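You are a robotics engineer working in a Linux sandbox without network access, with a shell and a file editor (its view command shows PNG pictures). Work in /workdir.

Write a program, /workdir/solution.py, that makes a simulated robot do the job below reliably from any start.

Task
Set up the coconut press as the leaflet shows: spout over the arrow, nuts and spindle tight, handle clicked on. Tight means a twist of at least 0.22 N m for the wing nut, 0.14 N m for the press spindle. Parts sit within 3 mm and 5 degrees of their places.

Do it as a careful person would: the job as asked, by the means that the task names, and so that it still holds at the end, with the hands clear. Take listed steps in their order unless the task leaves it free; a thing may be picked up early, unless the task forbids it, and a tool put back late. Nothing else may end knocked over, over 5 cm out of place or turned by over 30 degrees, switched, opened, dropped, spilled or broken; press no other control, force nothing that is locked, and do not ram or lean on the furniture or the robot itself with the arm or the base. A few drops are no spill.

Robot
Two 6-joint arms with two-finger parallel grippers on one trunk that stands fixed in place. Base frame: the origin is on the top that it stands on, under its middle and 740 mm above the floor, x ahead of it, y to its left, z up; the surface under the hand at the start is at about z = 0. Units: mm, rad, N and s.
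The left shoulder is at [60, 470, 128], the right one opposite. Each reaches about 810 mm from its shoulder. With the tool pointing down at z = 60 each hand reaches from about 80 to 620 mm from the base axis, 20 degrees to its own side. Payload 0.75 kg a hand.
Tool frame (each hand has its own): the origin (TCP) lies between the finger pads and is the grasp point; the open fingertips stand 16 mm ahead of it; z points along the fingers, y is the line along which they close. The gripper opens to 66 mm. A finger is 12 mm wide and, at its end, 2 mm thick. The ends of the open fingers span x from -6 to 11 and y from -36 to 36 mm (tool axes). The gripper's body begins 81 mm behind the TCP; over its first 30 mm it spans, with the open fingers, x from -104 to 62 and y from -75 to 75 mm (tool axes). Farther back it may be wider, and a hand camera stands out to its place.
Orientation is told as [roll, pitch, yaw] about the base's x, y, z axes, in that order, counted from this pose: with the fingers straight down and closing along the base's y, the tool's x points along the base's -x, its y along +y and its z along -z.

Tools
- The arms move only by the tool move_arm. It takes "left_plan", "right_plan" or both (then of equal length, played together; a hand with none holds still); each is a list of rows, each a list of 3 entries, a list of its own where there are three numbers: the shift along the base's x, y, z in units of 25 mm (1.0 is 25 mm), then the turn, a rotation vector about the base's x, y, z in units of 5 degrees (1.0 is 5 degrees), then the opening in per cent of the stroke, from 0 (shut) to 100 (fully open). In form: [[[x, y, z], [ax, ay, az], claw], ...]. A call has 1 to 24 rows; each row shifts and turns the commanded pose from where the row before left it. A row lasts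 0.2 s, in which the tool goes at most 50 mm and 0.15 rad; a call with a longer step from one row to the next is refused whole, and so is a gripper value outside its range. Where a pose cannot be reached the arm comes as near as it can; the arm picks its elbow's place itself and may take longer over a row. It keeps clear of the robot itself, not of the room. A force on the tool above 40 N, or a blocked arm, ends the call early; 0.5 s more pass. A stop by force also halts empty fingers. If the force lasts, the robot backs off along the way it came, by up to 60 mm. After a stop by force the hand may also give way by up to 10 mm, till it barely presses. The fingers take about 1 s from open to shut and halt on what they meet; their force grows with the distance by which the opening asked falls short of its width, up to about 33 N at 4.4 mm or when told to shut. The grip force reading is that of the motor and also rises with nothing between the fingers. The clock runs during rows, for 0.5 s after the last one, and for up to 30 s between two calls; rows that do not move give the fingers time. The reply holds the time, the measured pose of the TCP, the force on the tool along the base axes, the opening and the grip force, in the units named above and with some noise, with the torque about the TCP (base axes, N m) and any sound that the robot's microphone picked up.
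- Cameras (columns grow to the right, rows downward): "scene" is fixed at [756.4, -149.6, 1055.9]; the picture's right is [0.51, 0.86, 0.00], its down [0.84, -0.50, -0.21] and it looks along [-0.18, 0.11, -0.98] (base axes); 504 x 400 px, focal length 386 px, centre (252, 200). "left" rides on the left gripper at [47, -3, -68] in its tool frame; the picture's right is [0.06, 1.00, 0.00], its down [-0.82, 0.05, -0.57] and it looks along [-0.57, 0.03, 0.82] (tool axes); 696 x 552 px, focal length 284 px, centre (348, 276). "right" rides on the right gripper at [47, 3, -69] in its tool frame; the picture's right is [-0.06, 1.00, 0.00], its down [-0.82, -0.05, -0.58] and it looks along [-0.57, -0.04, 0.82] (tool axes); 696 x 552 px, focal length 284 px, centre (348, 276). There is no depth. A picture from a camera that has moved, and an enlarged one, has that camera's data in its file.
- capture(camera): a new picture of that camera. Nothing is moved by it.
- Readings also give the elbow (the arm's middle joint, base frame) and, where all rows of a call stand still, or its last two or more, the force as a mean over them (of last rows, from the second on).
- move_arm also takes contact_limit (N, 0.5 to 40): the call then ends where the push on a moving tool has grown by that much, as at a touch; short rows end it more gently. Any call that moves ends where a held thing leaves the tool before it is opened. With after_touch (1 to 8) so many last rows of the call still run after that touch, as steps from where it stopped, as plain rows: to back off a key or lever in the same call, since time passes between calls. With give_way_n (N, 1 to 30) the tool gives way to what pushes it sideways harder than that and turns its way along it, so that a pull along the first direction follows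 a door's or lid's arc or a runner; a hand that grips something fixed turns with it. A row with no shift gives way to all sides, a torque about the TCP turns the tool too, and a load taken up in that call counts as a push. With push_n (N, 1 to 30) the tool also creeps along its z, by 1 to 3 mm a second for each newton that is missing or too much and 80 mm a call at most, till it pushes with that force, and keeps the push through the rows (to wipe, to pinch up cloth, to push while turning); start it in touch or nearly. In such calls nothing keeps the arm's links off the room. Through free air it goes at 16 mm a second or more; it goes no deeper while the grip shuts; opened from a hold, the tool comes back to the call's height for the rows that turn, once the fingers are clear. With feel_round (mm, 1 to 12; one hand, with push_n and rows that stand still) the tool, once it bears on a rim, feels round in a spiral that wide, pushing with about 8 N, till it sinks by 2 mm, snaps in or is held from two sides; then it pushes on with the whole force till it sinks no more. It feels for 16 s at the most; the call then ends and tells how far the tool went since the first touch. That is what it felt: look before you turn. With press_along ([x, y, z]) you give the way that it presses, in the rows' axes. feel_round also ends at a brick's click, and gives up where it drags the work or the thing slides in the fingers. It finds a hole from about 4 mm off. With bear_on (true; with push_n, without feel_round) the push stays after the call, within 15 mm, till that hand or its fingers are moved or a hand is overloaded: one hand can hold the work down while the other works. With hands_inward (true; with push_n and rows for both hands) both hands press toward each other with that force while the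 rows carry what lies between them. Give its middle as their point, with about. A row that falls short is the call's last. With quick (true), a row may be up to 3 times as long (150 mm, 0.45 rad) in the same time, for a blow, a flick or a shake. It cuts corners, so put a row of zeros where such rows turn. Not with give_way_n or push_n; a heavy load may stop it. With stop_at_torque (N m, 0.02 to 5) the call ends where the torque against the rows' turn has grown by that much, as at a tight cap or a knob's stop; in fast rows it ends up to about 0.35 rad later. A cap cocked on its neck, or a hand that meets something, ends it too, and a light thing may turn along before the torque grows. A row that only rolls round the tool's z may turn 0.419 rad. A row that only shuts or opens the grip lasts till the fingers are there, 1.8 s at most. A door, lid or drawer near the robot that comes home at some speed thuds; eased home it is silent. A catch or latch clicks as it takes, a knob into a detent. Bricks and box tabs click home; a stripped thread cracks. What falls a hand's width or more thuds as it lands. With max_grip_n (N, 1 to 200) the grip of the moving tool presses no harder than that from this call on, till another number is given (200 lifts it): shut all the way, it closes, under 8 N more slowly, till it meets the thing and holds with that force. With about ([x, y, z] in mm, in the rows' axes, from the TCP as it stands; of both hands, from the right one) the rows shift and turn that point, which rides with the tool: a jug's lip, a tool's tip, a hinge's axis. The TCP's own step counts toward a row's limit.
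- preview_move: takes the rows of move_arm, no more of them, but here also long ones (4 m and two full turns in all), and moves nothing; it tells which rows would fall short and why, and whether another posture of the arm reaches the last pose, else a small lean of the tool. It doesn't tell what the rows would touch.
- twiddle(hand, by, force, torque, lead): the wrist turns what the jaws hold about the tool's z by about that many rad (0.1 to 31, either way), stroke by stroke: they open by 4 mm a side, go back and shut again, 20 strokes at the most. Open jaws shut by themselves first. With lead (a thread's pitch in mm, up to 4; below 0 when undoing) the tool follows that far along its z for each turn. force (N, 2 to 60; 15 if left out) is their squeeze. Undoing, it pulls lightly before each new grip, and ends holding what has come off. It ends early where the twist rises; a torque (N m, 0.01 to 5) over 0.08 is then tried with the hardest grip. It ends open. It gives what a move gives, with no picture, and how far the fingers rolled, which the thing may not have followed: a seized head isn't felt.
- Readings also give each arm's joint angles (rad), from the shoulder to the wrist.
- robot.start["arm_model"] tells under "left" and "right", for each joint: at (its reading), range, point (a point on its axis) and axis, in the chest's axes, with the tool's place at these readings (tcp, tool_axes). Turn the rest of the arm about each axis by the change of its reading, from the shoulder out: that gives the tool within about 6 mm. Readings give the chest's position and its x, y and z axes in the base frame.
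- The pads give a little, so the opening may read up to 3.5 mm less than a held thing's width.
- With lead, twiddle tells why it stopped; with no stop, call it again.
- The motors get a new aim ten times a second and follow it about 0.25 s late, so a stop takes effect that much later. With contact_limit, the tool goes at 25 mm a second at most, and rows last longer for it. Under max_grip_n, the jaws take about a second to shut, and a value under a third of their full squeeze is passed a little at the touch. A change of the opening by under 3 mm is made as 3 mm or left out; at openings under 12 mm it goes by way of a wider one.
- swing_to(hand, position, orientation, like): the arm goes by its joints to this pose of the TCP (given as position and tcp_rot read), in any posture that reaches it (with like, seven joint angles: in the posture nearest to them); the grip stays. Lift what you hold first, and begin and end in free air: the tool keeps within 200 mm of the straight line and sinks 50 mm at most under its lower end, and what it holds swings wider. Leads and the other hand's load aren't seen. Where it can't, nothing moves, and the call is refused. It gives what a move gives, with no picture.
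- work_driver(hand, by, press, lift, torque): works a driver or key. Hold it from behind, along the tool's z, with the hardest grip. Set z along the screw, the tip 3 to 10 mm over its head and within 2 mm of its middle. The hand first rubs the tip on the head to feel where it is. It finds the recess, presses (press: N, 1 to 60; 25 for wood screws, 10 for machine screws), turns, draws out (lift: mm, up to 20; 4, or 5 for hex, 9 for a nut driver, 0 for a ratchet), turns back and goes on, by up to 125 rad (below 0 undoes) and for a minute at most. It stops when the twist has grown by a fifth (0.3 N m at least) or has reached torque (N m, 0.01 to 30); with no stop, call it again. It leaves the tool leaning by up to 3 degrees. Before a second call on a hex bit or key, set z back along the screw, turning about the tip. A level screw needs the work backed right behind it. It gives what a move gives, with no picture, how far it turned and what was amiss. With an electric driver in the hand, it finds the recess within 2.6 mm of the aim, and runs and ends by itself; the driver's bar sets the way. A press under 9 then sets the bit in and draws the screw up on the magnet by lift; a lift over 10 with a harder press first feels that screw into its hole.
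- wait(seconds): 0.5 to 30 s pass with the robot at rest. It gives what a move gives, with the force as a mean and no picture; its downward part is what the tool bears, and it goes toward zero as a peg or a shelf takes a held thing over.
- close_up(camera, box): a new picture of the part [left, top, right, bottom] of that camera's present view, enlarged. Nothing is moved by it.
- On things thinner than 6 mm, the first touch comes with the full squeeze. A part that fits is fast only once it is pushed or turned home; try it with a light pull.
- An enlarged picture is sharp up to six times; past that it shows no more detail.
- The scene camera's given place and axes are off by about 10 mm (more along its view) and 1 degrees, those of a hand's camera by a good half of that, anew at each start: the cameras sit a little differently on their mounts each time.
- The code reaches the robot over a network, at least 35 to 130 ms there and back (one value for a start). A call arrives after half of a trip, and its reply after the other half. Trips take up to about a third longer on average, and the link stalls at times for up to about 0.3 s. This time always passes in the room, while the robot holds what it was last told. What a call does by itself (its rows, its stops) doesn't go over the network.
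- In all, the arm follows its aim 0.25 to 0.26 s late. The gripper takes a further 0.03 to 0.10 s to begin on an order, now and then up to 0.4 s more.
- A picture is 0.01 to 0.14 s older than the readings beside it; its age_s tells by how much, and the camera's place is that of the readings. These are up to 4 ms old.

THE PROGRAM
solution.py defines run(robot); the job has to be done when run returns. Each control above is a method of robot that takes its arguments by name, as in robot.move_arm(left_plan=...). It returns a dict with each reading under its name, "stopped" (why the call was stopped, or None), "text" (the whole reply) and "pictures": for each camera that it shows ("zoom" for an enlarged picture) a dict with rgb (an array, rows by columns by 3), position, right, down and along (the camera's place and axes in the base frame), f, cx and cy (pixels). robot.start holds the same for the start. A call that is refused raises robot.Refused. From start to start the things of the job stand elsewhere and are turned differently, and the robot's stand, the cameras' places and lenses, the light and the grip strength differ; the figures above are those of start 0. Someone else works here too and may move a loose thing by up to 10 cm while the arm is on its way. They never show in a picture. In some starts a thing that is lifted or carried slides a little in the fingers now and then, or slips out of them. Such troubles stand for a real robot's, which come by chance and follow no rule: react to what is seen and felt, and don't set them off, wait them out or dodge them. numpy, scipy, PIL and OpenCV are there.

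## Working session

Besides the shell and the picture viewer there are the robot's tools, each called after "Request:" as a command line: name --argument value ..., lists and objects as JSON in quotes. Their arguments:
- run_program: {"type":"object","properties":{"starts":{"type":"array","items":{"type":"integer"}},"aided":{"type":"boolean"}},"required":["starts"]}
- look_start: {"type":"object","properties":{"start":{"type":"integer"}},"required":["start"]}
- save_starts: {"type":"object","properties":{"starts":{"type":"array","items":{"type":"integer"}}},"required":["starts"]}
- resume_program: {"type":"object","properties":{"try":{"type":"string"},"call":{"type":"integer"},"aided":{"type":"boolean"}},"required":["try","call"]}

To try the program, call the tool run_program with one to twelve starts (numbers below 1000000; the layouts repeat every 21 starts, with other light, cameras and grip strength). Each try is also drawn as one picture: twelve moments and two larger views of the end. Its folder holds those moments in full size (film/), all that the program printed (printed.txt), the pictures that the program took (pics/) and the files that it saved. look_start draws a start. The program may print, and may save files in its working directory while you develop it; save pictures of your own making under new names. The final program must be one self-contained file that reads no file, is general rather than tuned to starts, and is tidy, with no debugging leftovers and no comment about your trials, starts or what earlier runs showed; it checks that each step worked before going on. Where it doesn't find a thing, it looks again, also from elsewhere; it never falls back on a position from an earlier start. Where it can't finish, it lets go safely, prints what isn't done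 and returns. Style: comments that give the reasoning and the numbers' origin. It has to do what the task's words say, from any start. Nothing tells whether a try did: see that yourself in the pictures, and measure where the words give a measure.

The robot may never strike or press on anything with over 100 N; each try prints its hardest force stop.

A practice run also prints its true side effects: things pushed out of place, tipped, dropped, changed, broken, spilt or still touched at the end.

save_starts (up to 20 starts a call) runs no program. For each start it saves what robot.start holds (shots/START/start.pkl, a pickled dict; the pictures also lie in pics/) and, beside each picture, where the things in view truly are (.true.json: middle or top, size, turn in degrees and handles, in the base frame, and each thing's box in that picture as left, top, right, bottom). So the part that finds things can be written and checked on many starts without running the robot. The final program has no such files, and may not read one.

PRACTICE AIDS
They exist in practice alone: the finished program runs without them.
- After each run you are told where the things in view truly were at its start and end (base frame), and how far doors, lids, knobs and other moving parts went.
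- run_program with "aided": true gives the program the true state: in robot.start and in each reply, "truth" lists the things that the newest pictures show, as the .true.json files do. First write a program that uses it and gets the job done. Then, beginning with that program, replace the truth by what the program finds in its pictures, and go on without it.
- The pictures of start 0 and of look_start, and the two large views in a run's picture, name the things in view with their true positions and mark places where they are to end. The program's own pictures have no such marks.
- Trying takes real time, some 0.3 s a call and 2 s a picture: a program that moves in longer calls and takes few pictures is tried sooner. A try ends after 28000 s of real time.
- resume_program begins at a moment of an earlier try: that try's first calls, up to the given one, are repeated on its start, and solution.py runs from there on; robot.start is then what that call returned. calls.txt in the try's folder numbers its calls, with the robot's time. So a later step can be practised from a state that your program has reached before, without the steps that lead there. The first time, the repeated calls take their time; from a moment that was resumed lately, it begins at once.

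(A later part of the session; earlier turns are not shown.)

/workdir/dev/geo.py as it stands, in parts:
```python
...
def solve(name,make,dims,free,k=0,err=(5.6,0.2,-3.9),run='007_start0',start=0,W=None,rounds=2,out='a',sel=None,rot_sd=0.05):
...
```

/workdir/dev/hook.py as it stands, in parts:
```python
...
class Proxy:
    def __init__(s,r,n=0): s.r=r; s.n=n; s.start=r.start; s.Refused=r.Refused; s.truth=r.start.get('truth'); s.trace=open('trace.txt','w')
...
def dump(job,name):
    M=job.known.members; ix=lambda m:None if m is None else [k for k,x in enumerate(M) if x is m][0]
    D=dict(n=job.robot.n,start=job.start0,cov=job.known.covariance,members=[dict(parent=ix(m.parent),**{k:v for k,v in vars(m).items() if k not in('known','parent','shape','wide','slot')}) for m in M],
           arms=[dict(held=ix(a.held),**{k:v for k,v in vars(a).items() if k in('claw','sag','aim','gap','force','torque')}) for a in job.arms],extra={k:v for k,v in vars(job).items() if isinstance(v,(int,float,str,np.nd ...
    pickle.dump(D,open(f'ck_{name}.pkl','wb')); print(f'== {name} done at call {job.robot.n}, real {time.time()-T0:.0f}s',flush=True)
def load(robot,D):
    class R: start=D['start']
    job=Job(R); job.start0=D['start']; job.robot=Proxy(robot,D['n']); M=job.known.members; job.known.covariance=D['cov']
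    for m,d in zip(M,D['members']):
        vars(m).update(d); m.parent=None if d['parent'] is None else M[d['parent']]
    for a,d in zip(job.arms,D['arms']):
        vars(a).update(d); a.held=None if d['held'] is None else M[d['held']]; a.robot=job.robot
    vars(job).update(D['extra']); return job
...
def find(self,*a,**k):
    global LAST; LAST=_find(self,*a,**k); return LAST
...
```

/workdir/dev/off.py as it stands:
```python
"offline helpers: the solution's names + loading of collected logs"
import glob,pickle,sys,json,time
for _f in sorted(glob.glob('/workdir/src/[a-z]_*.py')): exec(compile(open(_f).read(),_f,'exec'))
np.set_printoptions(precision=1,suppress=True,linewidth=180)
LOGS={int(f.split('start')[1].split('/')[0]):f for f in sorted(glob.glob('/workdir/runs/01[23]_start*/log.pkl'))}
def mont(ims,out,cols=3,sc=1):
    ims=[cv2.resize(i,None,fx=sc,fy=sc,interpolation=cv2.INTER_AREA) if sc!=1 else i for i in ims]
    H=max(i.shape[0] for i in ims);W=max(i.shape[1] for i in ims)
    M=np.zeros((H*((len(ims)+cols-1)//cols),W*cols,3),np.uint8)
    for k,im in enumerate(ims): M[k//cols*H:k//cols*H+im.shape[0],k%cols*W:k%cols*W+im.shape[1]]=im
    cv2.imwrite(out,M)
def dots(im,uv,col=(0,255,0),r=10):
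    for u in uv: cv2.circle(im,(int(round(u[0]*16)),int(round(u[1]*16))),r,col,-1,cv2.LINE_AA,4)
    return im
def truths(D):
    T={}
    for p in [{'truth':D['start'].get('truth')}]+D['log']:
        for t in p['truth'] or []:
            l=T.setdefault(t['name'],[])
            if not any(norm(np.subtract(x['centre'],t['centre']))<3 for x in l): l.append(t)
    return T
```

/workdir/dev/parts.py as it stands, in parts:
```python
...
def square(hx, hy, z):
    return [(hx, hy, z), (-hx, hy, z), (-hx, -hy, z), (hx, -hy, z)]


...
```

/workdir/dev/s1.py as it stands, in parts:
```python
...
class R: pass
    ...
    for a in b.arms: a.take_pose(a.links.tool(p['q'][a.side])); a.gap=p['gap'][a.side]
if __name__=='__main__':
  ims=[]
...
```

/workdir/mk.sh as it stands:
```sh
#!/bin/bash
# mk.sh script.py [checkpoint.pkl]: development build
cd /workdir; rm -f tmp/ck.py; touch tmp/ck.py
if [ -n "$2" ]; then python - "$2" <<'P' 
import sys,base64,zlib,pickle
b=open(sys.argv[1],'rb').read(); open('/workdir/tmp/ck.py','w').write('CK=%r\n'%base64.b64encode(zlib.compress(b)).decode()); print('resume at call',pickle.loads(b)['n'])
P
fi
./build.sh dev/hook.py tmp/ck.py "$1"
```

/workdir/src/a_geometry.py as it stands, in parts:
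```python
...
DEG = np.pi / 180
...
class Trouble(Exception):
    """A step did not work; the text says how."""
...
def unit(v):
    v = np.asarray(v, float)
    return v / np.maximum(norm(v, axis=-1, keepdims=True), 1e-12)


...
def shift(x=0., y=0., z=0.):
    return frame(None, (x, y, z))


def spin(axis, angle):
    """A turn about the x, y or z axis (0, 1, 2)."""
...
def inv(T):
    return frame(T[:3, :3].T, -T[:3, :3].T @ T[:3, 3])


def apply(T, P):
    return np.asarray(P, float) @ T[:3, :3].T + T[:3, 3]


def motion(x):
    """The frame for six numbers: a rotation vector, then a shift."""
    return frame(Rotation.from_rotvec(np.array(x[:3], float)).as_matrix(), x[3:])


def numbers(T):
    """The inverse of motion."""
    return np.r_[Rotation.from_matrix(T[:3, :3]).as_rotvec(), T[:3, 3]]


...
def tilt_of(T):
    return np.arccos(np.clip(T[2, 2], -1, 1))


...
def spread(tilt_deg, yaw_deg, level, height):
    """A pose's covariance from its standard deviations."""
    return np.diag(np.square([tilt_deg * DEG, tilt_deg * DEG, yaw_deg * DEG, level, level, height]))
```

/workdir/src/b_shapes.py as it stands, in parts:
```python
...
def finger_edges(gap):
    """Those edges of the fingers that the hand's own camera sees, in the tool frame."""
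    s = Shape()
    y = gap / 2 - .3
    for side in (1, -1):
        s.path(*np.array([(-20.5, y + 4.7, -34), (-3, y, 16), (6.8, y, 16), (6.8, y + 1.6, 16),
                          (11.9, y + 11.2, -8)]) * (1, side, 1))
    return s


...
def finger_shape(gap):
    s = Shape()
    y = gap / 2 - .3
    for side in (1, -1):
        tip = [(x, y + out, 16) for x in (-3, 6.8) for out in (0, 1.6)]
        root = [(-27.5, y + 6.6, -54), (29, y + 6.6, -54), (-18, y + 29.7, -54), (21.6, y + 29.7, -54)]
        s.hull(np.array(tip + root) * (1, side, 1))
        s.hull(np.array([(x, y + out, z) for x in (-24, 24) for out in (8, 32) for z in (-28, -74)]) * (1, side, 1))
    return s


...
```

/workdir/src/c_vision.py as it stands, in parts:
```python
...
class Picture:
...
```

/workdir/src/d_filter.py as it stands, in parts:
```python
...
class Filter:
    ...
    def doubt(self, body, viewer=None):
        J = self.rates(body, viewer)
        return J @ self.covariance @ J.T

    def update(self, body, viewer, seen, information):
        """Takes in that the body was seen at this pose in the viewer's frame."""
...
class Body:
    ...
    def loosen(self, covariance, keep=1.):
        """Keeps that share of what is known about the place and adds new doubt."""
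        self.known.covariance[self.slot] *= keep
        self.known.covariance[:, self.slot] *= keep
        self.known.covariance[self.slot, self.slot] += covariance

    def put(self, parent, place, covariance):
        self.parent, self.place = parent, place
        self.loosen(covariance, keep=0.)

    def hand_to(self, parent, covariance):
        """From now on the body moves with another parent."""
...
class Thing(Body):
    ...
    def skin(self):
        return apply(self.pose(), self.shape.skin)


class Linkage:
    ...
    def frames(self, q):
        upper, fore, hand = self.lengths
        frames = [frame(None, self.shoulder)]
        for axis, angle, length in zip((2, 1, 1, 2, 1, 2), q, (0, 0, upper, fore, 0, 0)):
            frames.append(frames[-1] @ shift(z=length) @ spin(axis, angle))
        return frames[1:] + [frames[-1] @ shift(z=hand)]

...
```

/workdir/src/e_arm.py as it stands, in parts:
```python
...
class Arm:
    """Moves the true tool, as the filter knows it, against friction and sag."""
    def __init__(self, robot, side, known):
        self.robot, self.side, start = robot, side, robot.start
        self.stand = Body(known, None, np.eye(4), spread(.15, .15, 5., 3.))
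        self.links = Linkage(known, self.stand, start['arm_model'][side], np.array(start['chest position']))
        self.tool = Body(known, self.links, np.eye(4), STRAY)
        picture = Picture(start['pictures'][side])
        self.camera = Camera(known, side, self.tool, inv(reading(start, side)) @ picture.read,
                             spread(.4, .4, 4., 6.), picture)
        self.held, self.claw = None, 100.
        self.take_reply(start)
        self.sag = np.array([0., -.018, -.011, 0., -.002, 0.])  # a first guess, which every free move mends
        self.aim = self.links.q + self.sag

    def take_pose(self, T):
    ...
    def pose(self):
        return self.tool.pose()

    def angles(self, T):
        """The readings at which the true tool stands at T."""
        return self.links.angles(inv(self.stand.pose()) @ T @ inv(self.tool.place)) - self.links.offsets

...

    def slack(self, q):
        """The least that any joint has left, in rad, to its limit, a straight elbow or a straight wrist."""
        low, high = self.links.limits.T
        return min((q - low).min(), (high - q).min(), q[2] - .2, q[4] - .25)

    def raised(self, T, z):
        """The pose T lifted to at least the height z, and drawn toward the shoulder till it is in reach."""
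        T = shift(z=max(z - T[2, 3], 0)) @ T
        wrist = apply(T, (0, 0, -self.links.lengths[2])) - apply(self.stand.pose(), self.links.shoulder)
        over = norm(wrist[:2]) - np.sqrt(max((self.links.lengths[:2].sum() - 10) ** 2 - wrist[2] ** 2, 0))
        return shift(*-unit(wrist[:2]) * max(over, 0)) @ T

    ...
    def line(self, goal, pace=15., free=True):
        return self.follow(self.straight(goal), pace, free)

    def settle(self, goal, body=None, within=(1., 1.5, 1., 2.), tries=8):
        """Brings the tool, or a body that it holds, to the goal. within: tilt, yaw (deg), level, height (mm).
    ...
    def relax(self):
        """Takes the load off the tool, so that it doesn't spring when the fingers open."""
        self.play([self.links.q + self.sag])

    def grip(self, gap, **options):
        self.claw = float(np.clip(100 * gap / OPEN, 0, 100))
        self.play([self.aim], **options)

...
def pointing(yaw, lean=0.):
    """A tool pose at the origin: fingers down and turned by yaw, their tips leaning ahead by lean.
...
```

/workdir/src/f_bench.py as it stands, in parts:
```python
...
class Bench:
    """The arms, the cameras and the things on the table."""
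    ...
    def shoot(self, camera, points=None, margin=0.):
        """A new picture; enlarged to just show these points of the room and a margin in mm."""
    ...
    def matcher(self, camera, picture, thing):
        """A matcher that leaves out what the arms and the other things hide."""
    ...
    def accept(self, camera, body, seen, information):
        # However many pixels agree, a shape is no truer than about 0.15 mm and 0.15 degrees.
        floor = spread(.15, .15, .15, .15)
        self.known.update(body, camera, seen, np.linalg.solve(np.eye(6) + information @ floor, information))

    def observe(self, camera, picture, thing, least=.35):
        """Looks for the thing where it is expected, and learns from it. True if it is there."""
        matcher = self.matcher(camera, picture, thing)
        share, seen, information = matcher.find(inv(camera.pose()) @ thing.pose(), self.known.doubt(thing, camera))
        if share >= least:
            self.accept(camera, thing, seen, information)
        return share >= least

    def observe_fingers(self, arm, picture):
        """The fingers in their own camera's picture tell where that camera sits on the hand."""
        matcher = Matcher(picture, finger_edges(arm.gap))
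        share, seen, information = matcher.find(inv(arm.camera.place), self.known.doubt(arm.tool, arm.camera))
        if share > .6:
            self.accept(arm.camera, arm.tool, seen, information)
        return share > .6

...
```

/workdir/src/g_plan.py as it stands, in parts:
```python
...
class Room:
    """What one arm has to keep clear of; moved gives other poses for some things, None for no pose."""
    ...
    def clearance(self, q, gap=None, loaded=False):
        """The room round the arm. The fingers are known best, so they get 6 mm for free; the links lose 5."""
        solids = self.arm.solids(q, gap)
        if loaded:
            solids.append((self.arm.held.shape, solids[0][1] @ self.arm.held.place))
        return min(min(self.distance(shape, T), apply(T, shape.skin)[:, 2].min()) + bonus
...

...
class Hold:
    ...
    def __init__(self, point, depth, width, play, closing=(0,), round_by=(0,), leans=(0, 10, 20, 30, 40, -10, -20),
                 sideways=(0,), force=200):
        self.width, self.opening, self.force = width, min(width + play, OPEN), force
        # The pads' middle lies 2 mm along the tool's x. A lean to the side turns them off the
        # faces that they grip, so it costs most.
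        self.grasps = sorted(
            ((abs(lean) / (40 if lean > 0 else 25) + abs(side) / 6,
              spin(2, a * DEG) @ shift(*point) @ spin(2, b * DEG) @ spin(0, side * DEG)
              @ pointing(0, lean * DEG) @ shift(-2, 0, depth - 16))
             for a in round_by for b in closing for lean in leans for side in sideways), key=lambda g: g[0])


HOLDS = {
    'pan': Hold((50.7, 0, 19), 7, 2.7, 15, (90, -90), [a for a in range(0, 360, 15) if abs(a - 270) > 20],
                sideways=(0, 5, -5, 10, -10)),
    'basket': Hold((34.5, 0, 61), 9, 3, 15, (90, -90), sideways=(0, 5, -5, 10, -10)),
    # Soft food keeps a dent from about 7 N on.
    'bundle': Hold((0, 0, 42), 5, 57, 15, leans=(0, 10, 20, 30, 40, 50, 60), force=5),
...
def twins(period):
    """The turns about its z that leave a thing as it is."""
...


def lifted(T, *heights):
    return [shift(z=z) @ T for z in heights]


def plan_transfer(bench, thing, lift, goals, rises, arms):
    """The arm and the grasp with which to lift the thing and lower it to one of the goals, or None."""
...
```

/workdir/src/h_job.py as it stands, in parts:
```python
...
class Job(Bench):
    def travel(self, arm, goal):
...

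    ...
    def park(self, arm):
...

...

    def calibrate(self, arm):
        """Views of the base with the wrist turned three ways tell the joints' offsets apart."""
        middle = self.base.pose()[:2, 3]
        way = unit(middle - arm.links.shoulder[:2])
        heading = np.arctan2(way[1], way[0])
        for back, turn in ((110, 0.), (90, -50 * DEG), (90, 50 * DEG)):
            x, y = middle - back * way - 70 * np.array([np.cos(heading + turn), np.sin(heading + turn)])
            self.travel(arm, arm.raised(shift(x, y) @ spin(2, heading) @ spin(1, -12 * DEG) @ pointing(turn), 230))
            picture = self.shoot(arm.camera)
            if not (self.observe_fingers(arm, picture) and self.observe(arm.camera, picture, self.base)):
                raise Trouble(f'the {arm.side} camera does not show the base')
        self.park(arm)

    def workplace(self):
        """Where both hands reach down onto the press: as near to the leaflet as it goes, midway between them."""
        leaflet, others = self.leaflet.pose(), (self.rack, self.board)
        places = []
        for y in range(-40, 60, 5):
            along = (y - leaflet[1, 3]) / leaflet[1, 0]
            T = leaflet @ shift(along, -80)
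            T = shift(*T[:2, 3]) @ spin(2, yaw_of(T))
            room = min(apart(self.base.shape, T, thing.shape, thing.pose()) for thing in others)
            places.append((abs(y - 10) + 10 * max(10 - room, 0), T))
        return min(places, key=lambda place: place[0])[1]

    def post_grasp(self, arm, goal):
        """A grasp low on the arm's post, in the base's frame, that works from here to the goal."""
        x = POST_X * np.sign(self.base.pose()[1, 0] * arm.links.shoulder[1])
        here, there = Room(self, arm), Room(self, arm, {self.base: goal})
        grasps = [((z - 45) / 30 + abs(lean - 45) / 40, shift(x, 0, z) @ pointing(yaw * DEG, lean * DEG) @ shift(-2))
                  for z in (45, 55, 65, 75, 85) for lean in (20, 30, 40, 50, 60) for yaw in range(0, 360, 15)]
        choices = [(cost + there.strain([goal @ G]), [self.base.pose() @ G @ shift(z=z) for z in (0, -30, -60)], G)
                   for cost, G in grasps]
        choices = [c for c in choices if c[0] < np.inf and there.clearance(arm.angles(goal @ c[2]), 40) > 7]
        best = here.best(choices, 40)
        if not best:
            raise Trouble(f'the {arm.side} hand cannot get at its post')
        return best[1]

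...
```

```bash
cd /workdir/dev && tail -2 ../runs/015_start0/calls.txt | cut -c1-150; cat > m1.py <<'E'
from s1 import *
from scipy.optimize import least_squares
def torques(L,q):
    F=L.frames(q); ms=[(F[1],(0,0,170),.8),(F[2],(0,0,110),.6),(F[3],(0,0,-50),.45),(F[6],(-10,0,-125),.9)]
    tau=np.zeros(6)
    for j,ax in enumerate((2,1,1,2,1,2)):
        for k,(T,p,m) in enumerate(ms):
            if j<=(1,2,3,5)[k]: tau[j]+=np.cross(apply(T,p)-F[j][:3,3],(0,0,-9.81*m))@F[j][:3,ax]/1000
    return tau
def fit(run,side,terms,show=False):
    V=[v for v in pickle.load(open(f'../runs/{run}/views.pkl','rb')) if v['side']==side and v['share']>.62]
    D=pickle.load(open(f'../runs/{run}/ck_views.pkl','rb')); r=R(); r.start=D['start']; b=Bench(r); a=getattr(b,side); L=a.links
    for m,d in zip(b.known.members,D['members']):
        if 'place' in d: m.place=d['place']
    T0={t.name:t.place for t in b.things}; names=sorted({v['target'] for v in V})
    for v in V:
        v['tau']=torques(L,v['q']); I=v['inf']; I=np.linalg.solve(np.eye(6)+I@spread(.1,.1,.15,.15),I); v['W']=np.linalg.cholesky((I+I.T)/2).T
    feats={'flex':lambda v:v['tau']/[1,5,3,1,1,1],'play':lambda v:np.tanh(v['tau']/.05),'scale':lambda v:v['q']-[0,0.5,1,0,1.2,0],'sin':lambda v:np.sin(v['q']),'cos':lambda v:np.cos(v['q'])-1,'sin2':lambda v:np.sin(2*v['q']),'cos2':lambda v:np.cos(2*v['q']),'lag':lambda v:(v['aim']-v['q'])/.01}
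    def miss(x):
        out=[]
        for v in V:
            q=v['q']+x[:6]*DEG; k=18+3*len(names)
            for t in terms: q=q+x[k:k+6]*DEG*feats[t](v); k+=6
            tool=motion(x[12:18]*[DEG,DEG,DEG,1,1,1])@L.tool(q); cam=tool@a.camera.place@motion(x[6:12]*[DEG,DEG,DEG,1,1,1])
            o=x[18+3*names.index(v['target']):][:3]; T=T0[v['target']]@shift(o[0],o[1])@spin(2,o[2]*DEG)
            out.append((v['W']@numbers(inv(v['seen'])@inv(cam)@T),numbers(inv(tool)@T@inv(v['seen'])@inv(cam)@tool)))
        return out
    sd=np.r_[[4]*6,[.5]*3,[3]*3,[.3]*3,[5]*3,[10,10,2]*len(names),[2]*6*len(terms)]
    s=least_squares(lambda x:np.r_[np.concatenate([m[0] for m in miss(x)]),x/sd],np.zeros(len(sd)),loss='soft_l1',max_nfev=25)
    E=np.array([m[1] for m in miss(s.x)])*[57.3,57.3,57.3,1,1,1]; np.set_printoptions(precision=2)
    print(side,terms,'cost %.0f'%s.cost,'rms',np.sqrt((E**2).mean(0)),'off',s.x[:6],'stand',s.x[12:18])
    for k,t in enumerate(terms): print('     ',t,s.x[18+3*len(names)+6*k:][:6])
    if show:
        for v,e in zip(V,E): print(v['n'],v['q'],v['tau'],e)
if __name__=='__main__':
  for side in('left','right'):
    for terms in ([],['flex'],['play'],['scale'],['sin','cos'],['lag']): fit(sys.argv[1],side,terms)
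E
time python m1.py 015_start0
```

```text
278 628.5 s move_arm
279 629.3 s move_arm
left [] cost 78 rms [0.15 0.17 0.18 0.6  0.61 0.4 ] off [-1.2   0.04 -0.85  3.4   4.34  3.31] stand [ 0.18  0.36 -0.11  3.57 -2.63 -4.11]
left ['flex'] cost 72 rms [0.14 0.17 0.19 0.58 0.56 0.38] off [-1.2  -0.45 -0.43  3.38  4.29  3.3 ] stand [ 0.18  0.36 -0.11  3.79 -2.77 -4.21]
      flex [ 0.    0.19 -0.14  0.17  0.1   0.74]
left ['play'] cost 77 rms [0.15 0.17 0.19 0.6  0.6  0.4 ] off [-1.2   0.02 -0.69  3.4   4.35  3.31] stand [ 0.19  0.37 -0.11  3.56 -2.63 -4.28]
      play [ 0.    0.   -0.17 -0.   -0.    0.09]
left ['scale'] cost 69 rms [0.14 0.15 0.17 0.52 0.53 0.42] off [-1.05 -0.35 -0.59  3.39  4.33  3.31] stand [ 0.25  0.43 -0.11  3.86 -2.73 -4.03]
      scale [ 0.24  0.4   0.1  -0.05 -0.04 -0.02]
left ['sin', 'cos'] cost 66 rms [0.13 0.13 0.17 0.45 0.52 0.39] off [ 0.07 -0.53 -0.68  3.35  4.55  2.96] stand [ 0.24  0.42 -1.96  0.66 -0.49 -2.55]
      sin [ 0.35  0.73  0.02 -0.04 -0.31 -0.01]
      cos [ 0.1   0.55 -0.13 -0.24 -0.02  0.06]
left ['lag'] cost 72 rms [0.14 0.17 0.18 0.53 0.6  0.37] off [-1.2  -0.05 -0.79  3.39  4.3   3.3 ] stand [ 0.18  0.35 -0.11  3.6  -2.63 -4.07]
      lag [-0.05 -0.01 -0.   -0.02 -0.01  0.03]
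right [] cost 123 rms [0.21 0.16 0.14 0.91 1.3  0.93] off [-1.63 -0.23  0.1   3.32  0.69  3.02] stand [-0.06 -0.03 -0.03 -0.51 -1.81  0.21]
right ['flex'] cost 115 rms [0.22 0.19 0.15 0.96 1.31 0.87] off [-1.63  0.26  0.53  3.31  0.76  2.99] stand [-0.13  0.02 -0.04 -0.75 -1.98 -0.29]
      flex [-0.   -0.2  -0.48 -0.25 -0.04  0.26]
right ['play'] cost 123 rms [0.2  0.15 0.14 0.9  1.31 0.91] off [-1.65 -0.22  0.09  3.35  0.72  2.99] stand [-0.08 -0.01 -0.03 -0.49 -1.77 -0.18]
      play [-0.   -0.06  0.02  0.   -0.02  0.01]
right ['scale'] cost 115 rms [0.22 0.19 0.15 0.91 1.29 0.91] off [-1.61 -0.19  0.04  3.24  0.75  3.04] stand [-0.02 -0.02 -0.03 -0.42 -1.61 -0.92]
      scale [ 0.   -0.2  -0.03  0.09  0.17 -0.01]
right ['sin', 'cos'] cost 111 rms [0.22 0.19 0.15 0.88 1.3  0.87] off [-1.7  -0.18  0.31  3.26  0.55  3.07] stand [ 0.04 -0.11 -0.02 -0.28 -1.58 -0.43]
      sin [ 0.18  0.16 -0.4   0.04  0.24 -0.06]
      cos [ 0.05  0.58 -0.17  0.14 -0.07 -0.04]
right ['lag'] cost 111 rms [0.21 0.16 0.14 0.85 1.33 0.8 ] off [-1.66 -0.45  0.24  3.37  0.65  3.08] stand [-0.11 -0.02 -0.03 -0.42 -1.85  0.02]
      lag [-0.06 -0.03 -0.02 -0.15 -0.02  0.02]
real	0m44.402s
user	0m41.346s
sys	0m0.229s
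```

```bash
cd /workdir/dev && cat > m2.py <<'E'
from s1 import *
np.set_printoptions(precision=2)
def loadck(f):
    D=pickle.load(open(f,'rb')); r=R(); r.start=D['start']; b=Job(r); M=b.known.members; b.known.covariance=D['cov']
    for m,d in zip(M,D['members']): vars(m).update(d); m.parent=None if d['parent'] is None else M[d['parent']]
    for a,d in zip(b.arms,D['arms']): vars(a).update(d); a.held=None if d['held'] is None else M[d['held']]
    return b
def loadpic(run,n):
    p=pickle.load(open(f'../runs/{run}/p{n:04d}.pkl','rb')); R_=p['read']
    pic=Picture(dict(rgb=cv2.imdecode(p['rgb'],1),f=p['f'],cx=p['centre'][0]+.5,cy=p['centre'][1]+.5,right=R_[:3,0],down=R_[:3,1],along=R_[:3,2],position=R_[:3,3]))
    return pic,p
if __name__=='__main__':
  for n in('cal','base'):
    b=loadck(f'../runs/014_start0/ck_{n}.pkl'); sd=np.sqrt(np.diag(b.known.covariance))
    for a in b.arms: print(n,a.side,a.links.offsets/DEG,sd[a.links.slot]/DEG,'stand',numbers(a.stand.place)*[57,57,57,1,1,1],'cam',numbers(inv(a.camera.nominal)@a.camera.place)*[57,57,57,1,1,1],sd[a.camera.slot]*[57,57,57,1,1,1])
  pic,p=loadpic('014_start0',33); print(np.sqrt(np.diag(p['things'][0][3]))*[57,57,57,1,1,1],p['arms'][0][2])
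  b=loadck(f'../runs/014_start0/ck_cal.pkl'); a=b.left; a.take_pose(a.links.tool(p['arms'][0][2])); a.gap=40.2
  m=b.matcher(a.camera,pic,b.base); ex=inv(a.camera.pose())@b.base.pose()
  for k in(1,2,4,8):
    sh,seen,_=m.find(ex,k*b.known.doubt(b.base,a.camera)); print(k,sh,numbers(inv(ex)@seen)*[57,57,57,1,1,1])
  for n in(10,13,16): print(loadpic('014_start0',n)[1]['arms'][0][2])
E
python m2.py
```

```text
cal left [-0.08  0.97 -0.64  2.82  2.72  5.3 ] [0.54 0.61 0.94 0.29 0.66 0.68] stand [ 0.04  0.   -0.02  2.83 -1.22  0.93] cam [ 0.05  0.11  0.21 -3.85  5.09  0.46] [0.16 0.17 0.11 0.31 0.28 0.2 ]
cal right [-1.28 -0.31  0.23  3.14  0.59  3.46] [0.52 0.52 0.84 0.29 0.61 0.64] stand [ 0.04  0.03 -0.02  1.67 -3.33  0.25] cam [-0.2   0.23 -0.6   5.06 -0.01  4.01] [0.16 0.18 0.11 0.31 0.26 0.19]
base left [-1.15  1.43 -1.52  3.24  3.49  3.58] [0.37 0.43 0.5  0.13 0.22 0.31] stand [-0.03  0.03 -0.06  4.53 -1.07  0.94] cam [-0.04 -0.04  0.17 -3.62  4.96  0.44] [0.14 0.16 0.11 0.29 0.25 0.19]
base right [-1.16 -0.39  0.14  3.17  0.78  3.18] [0.37 0.38 0.44 0.13 0.18 0.32] stand [ 0.11  0.07 -0.02  1.76 -8.19 -1.15] cam [-0.22  0.19 -0.62  5.11 -0.05  4.02] [0.14 0.16 0.11 0.29 0.24 0.19]
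[0.58 0.48 0.67 2.84 2.56 2.32] [-0.33  0.7   1.33 -1.05  1.    1.67]
1 0.44097392388335355 [-1.57 -0.33  1.42  4.86 -5.23 -0.02]
2 0.6277188474519785 [-1.78  0.27  1.91 10.19 -5.58  0.7 ]
4 0.6275737389434726 [-1.79  0.27  1.91 10.2  -5.58  0.71]
8 0.6267170430585863 [-1.79  0.28  1.92 10.21 -5.59  0.72]
[-0.76  0.33  1.2   0.    1.39  0.  ]
[-0.64  0.48  0.98 -0.08  1.42  0.91]
[-0.89  0.49  1.   -0.03  1.41 -1.09]
```

```bash
cd /workdir/dev && cat > m3.py <<'E'
from m2 import *
V=pickle.load(open('../runs/015_start0/views.pkl','rb')); old=loadck('../runs/015_start0/ck_views.pkl'); D=pickle.load(open('../runs/015_start0/ck_views.pkl','rb'))
def trial(floor,stray,stand,N,verbose=False):
    import off; G=Arm.__init__.__globals__; G['STRAY']=stray
    r=R(); r.start=D['start']; b=Job(r); out=[]
    for n in('base','rack','board'): getattr(b,n).put(None,getattr(old,n).place,spread(.05,.5,3.,.1))
    for a,oa in zip(b.arms,old.arms):
        a.stand.put(None,np.eye(4),stand); a.camera.put(a.tool,oa.camera.place,old.known.covariance[oa.camera.slot,oa.camera.slot])
        W=[v for v in V if v['side']==a.side and v['share']>.62]
        def at(v): a.take_pose(a.links.tool(v['q']))
        def acc(v):
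            at(v); I=v['inf']; b.known.update(getattr(b,v['target']),a.camera,v['seen'],np.linalg.solve(np.eye(6)+I@floor,I))
        def dbt(v):
            q=a.links.q; a.links.q=v['q']; d=np.trace(b.known.doubt(a.tool,b.base)[3:,3:]); a.links.q=q; return d
        for k in range(N):
            v=max([v for v in W if v['target']=='base'],key=dbt); W=[w for w in W if w is not v]; acc(v)
        E=[];Z=[]
        for v in W:
            if v['target']!='base': continue
            at(v); e=numbers(inv(a.pose())@b.base.pose()@inv(v['seen'])@inv(a.camera.place)); E.append(norm(e[3:])); C=b.known.doubt(a.tool,b.base)[3:,3:]; Z.append(e[3:]@np.linalg.solve(C,e[3:])/3)
        out.append(f'{a.side} rms {np.sqrt(np.mean(np.square(E))):.1f} max {max(E):.1f} chi {np.mean(Z):.1f} {a.links.offsets/DEG}')
    print(N,*out)
for name,args in dict(now=(spread(.15,.15,.15,.15),spread(.2,.2,.7,.7),spread(.15,.15,5,3)),wide=(spread(.2,.2,.3,.3),spread(.2,.2,1.,1.),spread(.3,.3,5,4))).items():
    print(name)
    for N in(2,3,4,5,7): trial(*args,N)
E
python m3.py
```

```text
now
2 left rms 2.9 max 5.1 chi 2.0 [-0.59 -0.09 -0.21  3.28  3.91  3.33] right rms 2.7 max 4.6 chi 2.1 [-1.12 -0.67  0.73  3.3   0.62  2.5 ]
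3 left rms 2.3 max 3.8 chi 1.6 [-0.6   0.04 -0.37  3.09  4.08  3.41] right rms 2.5 max 3.6 chi 2.0 [-1.09 -0.28  0.2   3.2   0.82  2.62]
4 left rms 2.3 max 3.7 chi 1.9 [-0.74  0.08 -0.44  3.19  4.08  3.23] right rms 2.4 max 3.9 chi 2.0 [-1.   -0.34  0.24  3.29  0.74  2.7 ]
5 left rms 2.5 max 4.0 chi 2.3 [-0.75  0.01 -0.37  3.2   4.06  3.26] right rms 2.3 max 3.4 chi 2.2 [-0.92 -0.21  0.11  3.3   0.75  2.79]
7 left rms 2.3 max 3.5 chi 2.2 [-0.79  0.26 -0.66  3.29  4.07  3.3 ] right rms 2.3 max 3.4 chi 2.2 [-0.92 -0.2   0.14  3.36  0.69  2.76]
wide
2 left rms 2.9 max 5.1 chi 1.1 [-0.54 -0.05 -0.32  3.33  3.91  3.29] right rms 2.7 max 4.6 chi 1.1 [-1.11 -0.56  0.58  3.27  0.65  2.49]
3 left rms 2.6 max 4.8 chi 1.1 [-0.67  0.07 -0.7   3.51  4.19  3.09] right rms 2.6 max 3.7 chi 1.1 [-1.05 -0.29  0.17  3.2   0.82  2.61]
4 left rms 2.3 max 3.8 chi 1.0 [-0.72  0.24 -0.7   3.38  4.03  3.28] right rms 2.4 max 3.9 chi 1.1 [-1.02 -0.35  0.21  3.29  0.75  2.71]
5 left rms 2.5 max 4.1 chi 1.3 [-0.7   0.18 -0.63  3.37  4.02  3.36] right rms 2.4 max 3.4 chi 1.2 [-0.97 -0.23  0.08  3.3   0.77  2.79]
7 left rms 2.3 max 3.7 chi 1.3 [-0.71  0.17 -0.65  3.29  4.04  3.32] right rms 2.4 max 3.4 chi 1.4 [-0.96 -0.27  0.12  3.37  0.72  2.72]
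```

```bash
cd /workdir/dev && sed -i "s/'stand',s.x\[12:18\])/'stand',s.x[12:18],'\\\\n   cam in tool',(a.camera.place[:3,:3]@s.x[6:12].reshape(2,3).T).T.ravel(),'targets',s.x[18:24])/" m1.py && python - <<'E'
from m1 import *
fit('015_start0','left',[]); fit('015_start0','right',[],True)
D=pickle.load(open('../runs/015_start0/ck_views.pkl','rb')); print(D['start']['arm_model']['left'])
E
```

```text
left [] cost 78 rms [0.15 0.17 0.18 0.6  0.61 0.4 ] off [-1.2   0.04 -0.85  3.4   4.34  3.31] stand [ 0.18  0.36 -0.11  3.57 -2.63 -4.11] 
   cam in tool [-0.22  0.04  0.04  2.29 -0.4  -2.25] targets [ 3.04  5.81 -0.23  6.47 10.72  0.09]
right [] cost 123 rms [0.21 0.16 0.14 0.91 1.3  0.93] off [-1.63 -0.23  0.1   3.32  0.69  3.02] stand [-0.06 -0.03 -0.03 -0.51 -1.81  0.21] 
   cam in tool [-0.02 -0.3   0.04  2.63  0.42 -0.78] targets [ 2.5  -1.88 -0.82  4.59 -0.22 -0.16]
183 [0.99 0.55 0.81 0.09 1.42 2.26] [0.   8.23 4.49 0.01 0.18 0.02] [ 0.06  0.16 -0.06 -0.22 -0.74  0.65]
188 [ 0.82  0.26  1.68  0.49  0.64 -1.51] [ 0.    6.34  4.49 -0.24  0.3  -0.04] [ 0.01 -0.05  0.03  0.48  0.1   0.26]
191 [ 0.95  0.49  1.06  0.08  1.31 -0.36] [ 0.    8.07  4.66 -0.08  0.26 -0.  ] [-0.05 -0.21 -0.14  0.42 -0.18  0.4 ]
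193 [ 0.82  0.29  1.47  0.31  0.91 -1.22] [ 0.    6.73  4.66 -0.23  0.31 -0.03] [-0.08 -0.06  0.11  0.12 -0.27  0.41]
195 [ 0.87  0.41  1.3   0.22  1.05 -1.1 ] [ 0.    7.53  4.64 -0.2   0.27 -0.02] [ 0.05 -0.26 -0.16  0.71 -0.62  0.34]
198 [ 1.19  0.6   0.74 -0.34  1.55 -1.22] [ 0.    8.55  4.48  0.14  0.19 -0.03] [-0.26 -0.09 -0.16 -0.7  -0.4   1.65]
203 [ 1.08  0.76  0.6  -0.03  1.56  1.94] [0.   9.38 4.42 0.1  0.11 0.02] [ 0.03  0.03  0.06 -0.43  0.35  0.15]
205 [ 1.14  0.34  1.18 -0.13  1.25  0.67] [0.   7.09 4.7  0.13 0.3  0.01] [ 0.09  0.09  0.22 -0.08  0.24 -0.01]
209 [ 0.49  1.12  0.41  0.82  1.76 -2.2 ] [ 0.   10.69  4.24 -0.52 -0.09 -0.03] [-0.13 -0.03 -0.11 -0.33 -0.44 -1.24]
213 [0.55 0.47 1.59 1.04 1.08 0.09] [ 0.    7.35  4.09 -0.41 -0.08  0.07] [-0.14 -0.03 -0.04  0.12 -0.57  0.77]
219 [ 1.18  0.69  0.7  -0.27  1.45 -2.78] [0.   9.01 4.44 0.15 0.12 0.01] [ 0.01 -0.07  0.03  0.45  0.16  0.27]
222 [ 0.54  0.62  1.27  0.86  1.19 -2.86] [ 0.    8.39  4.21 -0.48 -0.1  -0.06] [-0.12  0.13 -0.24 -0.42 -1.01 -2.32]
229 [0.65 0.69 0.99 0.7  1.35 2.06] [ 0.    9.01  4.41 -0.36  0.01 -0.02] [-0.03  0.07 -0.04  0.04 -0.08 -0.3 ]
231 [0.5  0.66 1.09 0.84 1.49 0.64] [ 0.    8.78  4.37 -0.44 -0.03  0.05] [-0.32  0.08  0.07 -0.59 -1.3   0.25]
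235 [0.8  0.1  1.74 0.58 0.63 2.56] [ 0.    5.32  4.6  -0.2   0.27 -0.01] [ 0.07  0.15  0.18 -0.6   0.45  0.01]
238 [0.97 0.61 0.89 0.13 1.34 2.15] [ 0.    8.64  4.54 -0.01  0.15  0.02] [ 0.06  0.12  0.05 -0.61  0.16  0.87]
241 [0.73 0.35 1.3  0.52 1.07 2.46] [ 0.    7.07  4.59 -0.25  0.17 -0.01] [ 0.14  0.27  0.07 -1.09  1.   -0.22]
244 [0.92 0.77 0.68 0.21 1.51 1.86] [ 0.    9.48  4.46 -0.05  0.09  0.01] [ 0.09  0.16 -0.07  0.01 -0.4   0.95]
246 [0.87 0.61 0.73 0.28 1.58 1.14] [ 0.    8.6   4.47 -0.1   0.18  0.03] [-0.09  0.24 -0.02 -1.6  -0.5   0.92]
249 [0.82 0.79 0.44 0.35 1.68 2.31] [ 0.    9.34  4.23 -0.15  0.1  -0.  ] [ 0.14  0.1  -0.07 -1.56  0.28 -0.06]
252 [ 0.67  0.65  0.81 -0.25  1.61  1.04] [ 0.    8.83  4.46  0.24  0.09 -0.01] [-0.18  0.21 -0.2  -1.25 -1.45 -1.57]
255 [ 0.5   0.82  0.62 -0.05  1.71  0.82] [ 0.    9.66  4.42  0.1   0.06 -0.  ] [-0.31  0.24 -0.21 -1.11 -2.38 -1.56]
259 [ 0.36  0.64  0.82  0.04  1.59 -0.81] [ 0.    8.78  4.5  -0.09  0.12 -0.  ] [-0.63 -0.23 -0.02  2.03 -3.96 -1.01]
263 [-0.21  0.49  1.53  0.86  1.23 -2.26] [ 0.    7.32  3.97 -0.48 -0.18 -0.02] [-0.17 -0.01  0.22  1.85 -0.61 -1.43]
268 [ 0.49  0.8   0.72 -0.07  1.61  0.81] [ 0.    9.62  4.46  0.11  0.07 -0.  ] [-0.38  0.34 -0.3  -0.11 -1.25 -1.17]
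271 [ 0.98  0.29  1.57 -0.74  1.06  2.19] [0.   6.41 4.36 0.44 0.02 0.04] [ 0.29  0.16  0.1  -1.18  3.39 -0.33]
275 [ 0.    0.56  1.18  0.57  1.44 -0.54] [ 0.    8.24  4.4  -0.38  0.02  0.04] [ 0.34 -0.16 -0.04  1.18  2.09  0.68]
277 [ 0.56  0.52  1.2  -0.26  1.16 -1.25] [ 0.    8.12  4.55  0.07  0.19 -0.03] [-0.07 -0.15  0.26 -0.79  0.23 -0.34]
{'at': [0.71122, 0.14102, 0.0, 1.42279, 0.00052, 1.60169, 0.70633], 'range': [[-3.05433, 3.05433], [-1.81514, 1.22173], [0.0, 0.0], [0.03491, 3.10669], [-3.05433, 3.05433], [-1.8326, 2.19911], [-3.05433, 3.05433]], 'point': [[60.0, 470.0, -48.0], [60.0, 470.0, 0.0], [60.0, 470.0, 0.0], [136.6, 404.0, 288.7], [288.1, 273.5, 290.1], [363.9, 208.2, 290.8], [362.0, 209.8, 186.1]], 'axis': [[0.0, 0.0, -1.0], [0.6527, 0.7576, 0.0], [0.0, 0.0, 0.0], [0.6527, 0.7576, 0.0], [-0.7576, 0.6527, -0.0069], [0.6527, 0.7576, -0.0005], [0.0185, -0.0153, 0.9997]], 'slides': [False, False, False, False, False, False, False], 'tcp': [360.3, 211.3, 91.1], 'tool_axes': [[-0.9998, 0.0039, 0.0178], [0.0041, 0.9999, 0.0153], [-0.0177, 0.0153, -0.9997]]}
```

```bash
cd /workdir && python - <<'E'
p='src/b_shapes.py'; s=open(p).read()
s=s.replace('''[(-20.5, y + 4.7, -34), (-3, y, 16), (6.8, y, 16), (6.8, y + 1.6, 16),
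                          (11.9, y + 11.2, -8)]''','''[(-18.5, y + 4.7, -34), (-1, y, 16), (8.8, y, 16), (8.8, y + 1.6, 16),
                          (13.9, y + 11.2, -8)]''')
s=s.replace("for x in (-3, 6.8) for out","for x in (-1, 8.8) for out").replace("[(-27.5, y + 6.6, -54), (29, y + 6.6, -54), (-18, y + 29.7, -54), (21.6, y + 29.7, -54)]","[(-25.5, y + 6.6, -54), (31, y + 6.6, -54), (-16, y + 29.7, -54), (23.6, y + 29.7, -54)]").replace("for x in (-24, 24) for out","for x in (-22, 26) for out")
open(p,'w').write(s)
p='src/g_plan.py'; s=open(p).read()
s=s.replace("lies 2 mm along","lies 3 mm along").replace("shift(-2, 0, depth - 16)","shift(-3, 0, depth - 16)")
open(p,'w').write(s)
p='src/h_job.py'; s=open(p).read()
s=s.replace("@ shift(-2))","@ shift(-3))")
open(p,'w').write(s)
E
cd dev && sed -i 's/a.camera.put(a.tool,oa.camera.place,/a.camera.put(a.tool,shift(2,0,DZ)@oa.camera.place,/; s/^for name,args/DZ=float(sys.argv[1])\nfor name,args/; s/(2,3,4,5,7)/(3,4,7)/' m3.py && python m3.py 0; python m3.py -1.5
```

```text
now
3 left rms 1.5 max 2.5 chi 0.7 [-0.57  0.11 -0.47  3.18  4.14  3.52] right rms 1.2 max 2.4 chi 0.5 [-1.03 -0.32  0.19  3.37  0.8   2.8 ]
4 left rms 1.0 max 1.9 chi 0.4 [-0.66  0.29 -0.7   3.32  4.17  3.42] right rms 1.3 max 2.4 chi 0.6 [-1.   -0.25  0.09  3.36  0.77  2.85]
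7 left rms 1.0 max 2.1 chi 0.4 [-0.77  0.31 -0.69  3.32  4.08  3.37] right rms 1.1 max 2.6 chi 0.6 [-0.9  -0.16  0.1   3.42  0.67  2.84]
wide
3 left rms 1.2 max 2.6 chi 0.2 [-0.73  0.14 -0.74  3.52  4.15  3.06] right rms 1.2 max 2.4 chi 0.3 [-1.   -0.31  0.18  3.38  0.81  2.75]
4 left rms 1.2 max 2.4 chi 0.3 [-0.73  0.12 -0.59  3.37  4.08  3.24] right rms 1.3 max 2.4 chi 0.3 [-0.95 -0.25  0.07  3.35  0.79  2.83]
7 left rms 1.0 max 2.2 chi 0.2 [-0.7   0.21 -0.69  3.34  4.05  3.38] right rms 1.1 max 2.6 chi 0.3 [-0.92 -0.19  0.09  3.42  0.68  2.84]
now
3 left rms 1.2 max 1.9 chi 0.5 [-0.56  0.22 -0.62  3.18  4.25  3.54] right rms 1.2 max 2.4 chi 0.5 [-1.08 -0.33  0.24  3.37  0.89  2.72]
4 left rms 1.0 max 1.7 chi 0.4 [-0.66  0.33 -0.76  3.3   4.26  3.41] right rms 1.3 max 2.4 chi 0.6 [-1.02 -0.31  0.15  3.34  0.86  2.8 ]
7 left rms 1.0 max 1.9 chi 0.4 [-0.76  0.31 -0.73  3.31  4.18  3.38] right rms 1.1 max 2.4 chi 0.6 [-0.93 -0.24  0.15  3.41  0.79  2.81]
wide
3 left rms 1.0 max 2.0 chi 0.2 [-0.7   0.29 -0.9   3.49  4.24  3.12] right rms 1.2 max 2.4 chi 0.3 [-1.05 -0.32  0.22  3.37  0.88  2.69]
4 left rms 1.0 max 2.1 chi 0.2 [-0.69  0.22 -0.73  3.33  4.19  3.29] right rms 1.3 max 2.4 chi 0.3 [-0.99 -0.29  0.13  3.34  0.86  2.8 ]
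7 left rms 1.0 max 2.1 chi 0.2 [-0.68  0.23 -0.72  3.33  4.15  3.39] right rms 1.1 max 2.5 chi 0.3 [-0.95 -0.22  0.13  3.41  0.76  2.81]
```

```bash
cd /workdir
python - <<'E'
p='src/f_bench.py'; s=open(p).read()
s=s.replace('''no truer than about 0.15 mm and 0.15 degrees.
        floor = spread(.15, .15, .15, .15)''','''no truer than about 0.2 mm and 0.2 degrees.
        floor = spread(.2, .2, .2, .2)''')
s=s.replace('''        share, seen, information = matcher.find(inv(camera.pose()) @ thing.pose(), self.known.doubt(thing, camera))
''','''        # A search that is too narrow ends on the wrong edges, so it covers more than the doubt.
        share, seen, information = matcher.find(inv(camera.pose()) @ thing.pose(), 3 * self.known.doubt(thing, camera))
''')
open(p,'w').write(s)
p='src/e_arm.py'; s=open(p).read()
s=s.replace("spread(.15, .15, 5., 3.))","spread(.25, .25, 5., 4.))")
s=s.replace('''    def slack(self, q):''','''    def carrying(self, T):
        """The tool's pose that brings the held thing to T."""
        return T @ inv(self.held.place)

    def slack(self, q):''')
open(p,'w').write(s)
p='src/h_job.py'; s=open(p).read()
a=s.index('    def calibrate('); b=s.index('    def workplace(')
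s=s[:a]+'''    def viewpoints(self, arm, point, distance):
        """Poses of the tool, within reach, from which its camera sees the point just past the fingertips."""
        leans = [spin(2, a * DEG) @ spin(1, -b * DEG) @ spin(2, -a * DEG) for a in range(0, 360, 30) for b in (20, 40)]
        turns = [R @ pointing(roll * DEG) for R in [np.eye(4), *leans] for roll in range(0, 360, 45)]
        poses = [shift(*point - apply(R @ arm.camera.place, distance * unit((0, -.35, 1)))) @ R for R in turns]
        return [T for T in poses if arm.slack(arm.angles(T)) > .15]

    def calibrate(self, arm):
        """Looks at the base three times, each time from where the tool's true pose is least certain."""
        def doubt(T):
            here, arm.links.q = arm.links.q, arm.angles(T)
            total = np.trace(self.known.doubt(arm.tool, self.base)[3:, 3:])
            arm.links.q = here
            return total

        tried, seen = [], 0
        while seen < 3:
            room = Room(self, arm)
            poses = sorted(self.viewpoints(arm, apply(self.base.pose(), (0, 0, 50)), 280), key=doubt, reverse=True)
            # Before the first look the hand may be 25 mm from where it is read.
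            poses = (T for T in poses if room.clearance(arm.angles(T)) > 34
                     and all(norm(T - U) > 30 for U in tried))
            tried.append(next(poses, None))
            if tried[-1] is None or len(tried) > 6:
                raise Trouble(f'the {arm.side} camera does not show the base')
            self.travel(arm, tried[-1])
            picture = self.shoot(arm.camera)
            seen += self.observe_fingers(arm, picture) and self.observe(arm.camera, picture, self.base, least=.5)
        self.park(arm)

'''+s[b:]
s+='''    def take(self, thing, arm, grasp, lift):
        """Grips the thing, lifts it and sees how it sits in the hand."""
        hold = HOLDS[thing.name]
        arm.grip(hold.opening, max_grip_n=200)
        self.travel(arm, thing.pose() @ grasp @ shift(z=-55))
        thing.loosen(spread(4. if tilt_of(thing.pose()) > DEG else .5, 6., 3., 1.))
        if not self.look(arm, thing):
            raise Trouble(f'the {thing.name} is not where it was')
        for back in (-25, 0):
            arm.line(thing.pose() @ grasp @ shift(z=back))
            arm.settle(thing.pose() @ grasp @ shift(z=back), within=(2., 2., 1.2, 1.5))
        arm.grip(0, max_grip_n=hold.force)
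        print('   gap', arm.gap, arm.reply[arm.side + '_finger_force'])
        if abs(arm.gap - hold.width) > 5:
            raise Trouble(f'the fingers missed the {thing.name}')
        thing.hand_to(arm.tool, spread(3., 3., 1.5, 1.))
        arm.held = thing
        arm.line(shift(z=lift) @ arm.pose(), 8., free=False)
        if not self.look(arm, thing):
            raise Trouble(f'the {thing.name} is not in the hand')

    def lower(self, arm, seat):
        """Carries the held thing over its seat and lets it down into it."""
        thing = arm.held
        choices = [(0., lifted(arm.carrying(seat.pose() @ S), seat.release, seat.rise), S) for S in twins(seat.period)]
        best = Room(self, arm).best(choices, arm.gap)
        if not best:
            raise Trouble(f'the {thing.name} cannot be brought to its place in this grip')

        def over(z):
            return seat.pose() @ best[1] @ shift(z=z)

        def look():
            thing.loosen(spread(1.5, 1.5, 1., 1.))
            if not self.look(arm, thing, *seat.marks, at=np.vstack([thing.skin(), apply(over(0), thing.shape.skin)])):
                raise Trouble(f'the {thing.name} is not in the hand')
            x = numbers(inv(over(0)) @ thing.pose())
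            print('   at', x[:3] / DEG, x[3:], 'sd', np.sqrt(np.diag(self.known.doubt(thing, seat.parent))) * [57, 57, 57, 1, 1, 1], 'f', arm.force, 'hand', numbers(thing.place)[3:])
            return x[5]

        self.travel(arm, arm.carrying(over(seat.rise)))
        look()
        arm.line(arm.carrying(over(seat.mouth + 10)), 10.)
        for attempt in range(5):
            arm.settle(over(seat.mouth + 6), thing, (1., seat.within[1], 1.5, 2.))
            look()
            ok = arm.settle(over(seat.mouth + 3), thing, seat.within)
            x = numbers(inv(over(0)) @ thing.pose()); print('   settled', ok, x[:3] / DEG, x[3:])
            arm.line(arm.carrying(over(seat.release - seat.press)), 3., free=False)
            if look() < seat.release + 2.5:
                return
        raise Trouble(f'the {thing.name} does not go into its place')

    def let_go(self, arm, parent):
        thing, hold = arm.held, HOLDS[arm.held.name]
        arm.relax()
        arm.grip(hold.opening, max_grip_n=200)
        thing.hand_to(parent, spread(2., 2., 1., 1.5))
        arm.held = None
        arm.line(arm.raised(arm.pose() @ shift(z=-45), 0))

    def fit(self, thing, seat):
        goals = [seat.pose() @ S for S in twins(seat.period)]
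        lift = 35 if thing is self.spindle else 20
        plan = plan_transfer(self, thing, lift, goals, (seat.release, seat.rise), self.arms)
        arm, grasp = plan
        print(thing.name, arm.side, 'lean', np.arcsin(-grasp[2, 0]) / DEG, np.arcsin(grasp[2, 1]) / DEG)
        for other in self.arms:
            if other is not arm:
                self.park(other)
        self.take(thing, arm, grasp, lift)
        self.lower(arm, seat)
        self.let_go(arm, seat.parent)
        if seat.release:
            thing.place = thing.place @ shift(z=-seat.release)
            thing.loosen(spread(3., 0, 2., 3.))
        self.look(arm, thing, *seat.marks, at=np.vstack([thing.skin(), seat.parent.skin()]))
        x = numbers(inv(seat.pose()) @ thing.pose()); print('   FINAL', tilt_of(inv(seat.pose()) @ thing.pose()) / DEG, x[:3] / DEG, x[3:])


class Seat:
    """A thing's place on its parent.

    Heights count from the final one. mouth: where the thing enters. rise: where it clears the
    posts. release: where the fingers let go. press: how much deeper the arm is aimed.
    within: tilt, yaw (deg), level and height (mm) that it takes to enter. marks: what shows the place.
    """

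    def __init__(self, marks, place, period, mouth, rise, within, release=0., press=4.):
        self.parent, self.marks, self.place, self.period = marks[0], marks, place, period
        self.mouth, self.rise, self.within, self.release, self.press = mouth, rise, within, release, press

    def pose(self):
        return self.parent.pose() @ self.place


'''
open(p,'w').write(s)
E
cat > dev/r3.py <<'E'
def script(job):
    j=job
    steps=[('survey',j.survey),('cal',lambda:[j.calibrate(a) for a in j.arms]),('base',j.fetch_base),
      ('pan',lambda:j.fit(j.pan,Seat([j.base],shift(z=18),2*np.pi,4.8,150,(1.,1.,.6,1.5)))),
      ('basket',lambda:j.fit(j.basket,Seat([j.base,j.pan],shift(z=21.5),0,5.5,148,(1.,10.,.6,1.5)))),
      ('bundle',lambda:j.fit(j.bundle,Seat([j.base,j.basket,j.pan],shift(z=21.5),0,70,148,(2.,10.,1.,1.5),release=38,press=0))),
      ('plate',lambda:j.fit(j.plate,Seat([j.base,j.basket,j.pan],shift(z=76.5),0,15,95,(1.,10.,.5,1.5)))),
      ('beam',lambda:j.fit(j.beam,Seat([j.base],shift(z=133),np.pi,27,42,(.7,.3,.5,1.5))))]
    for k,(name,step) in enumerate(steps):
        if k<getattr(j,'done',0): continue
        step(); j.done=k+1; dump(j,name)
E
./mk.sh dev/r3.py
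```

```text
1471 solution.py
```

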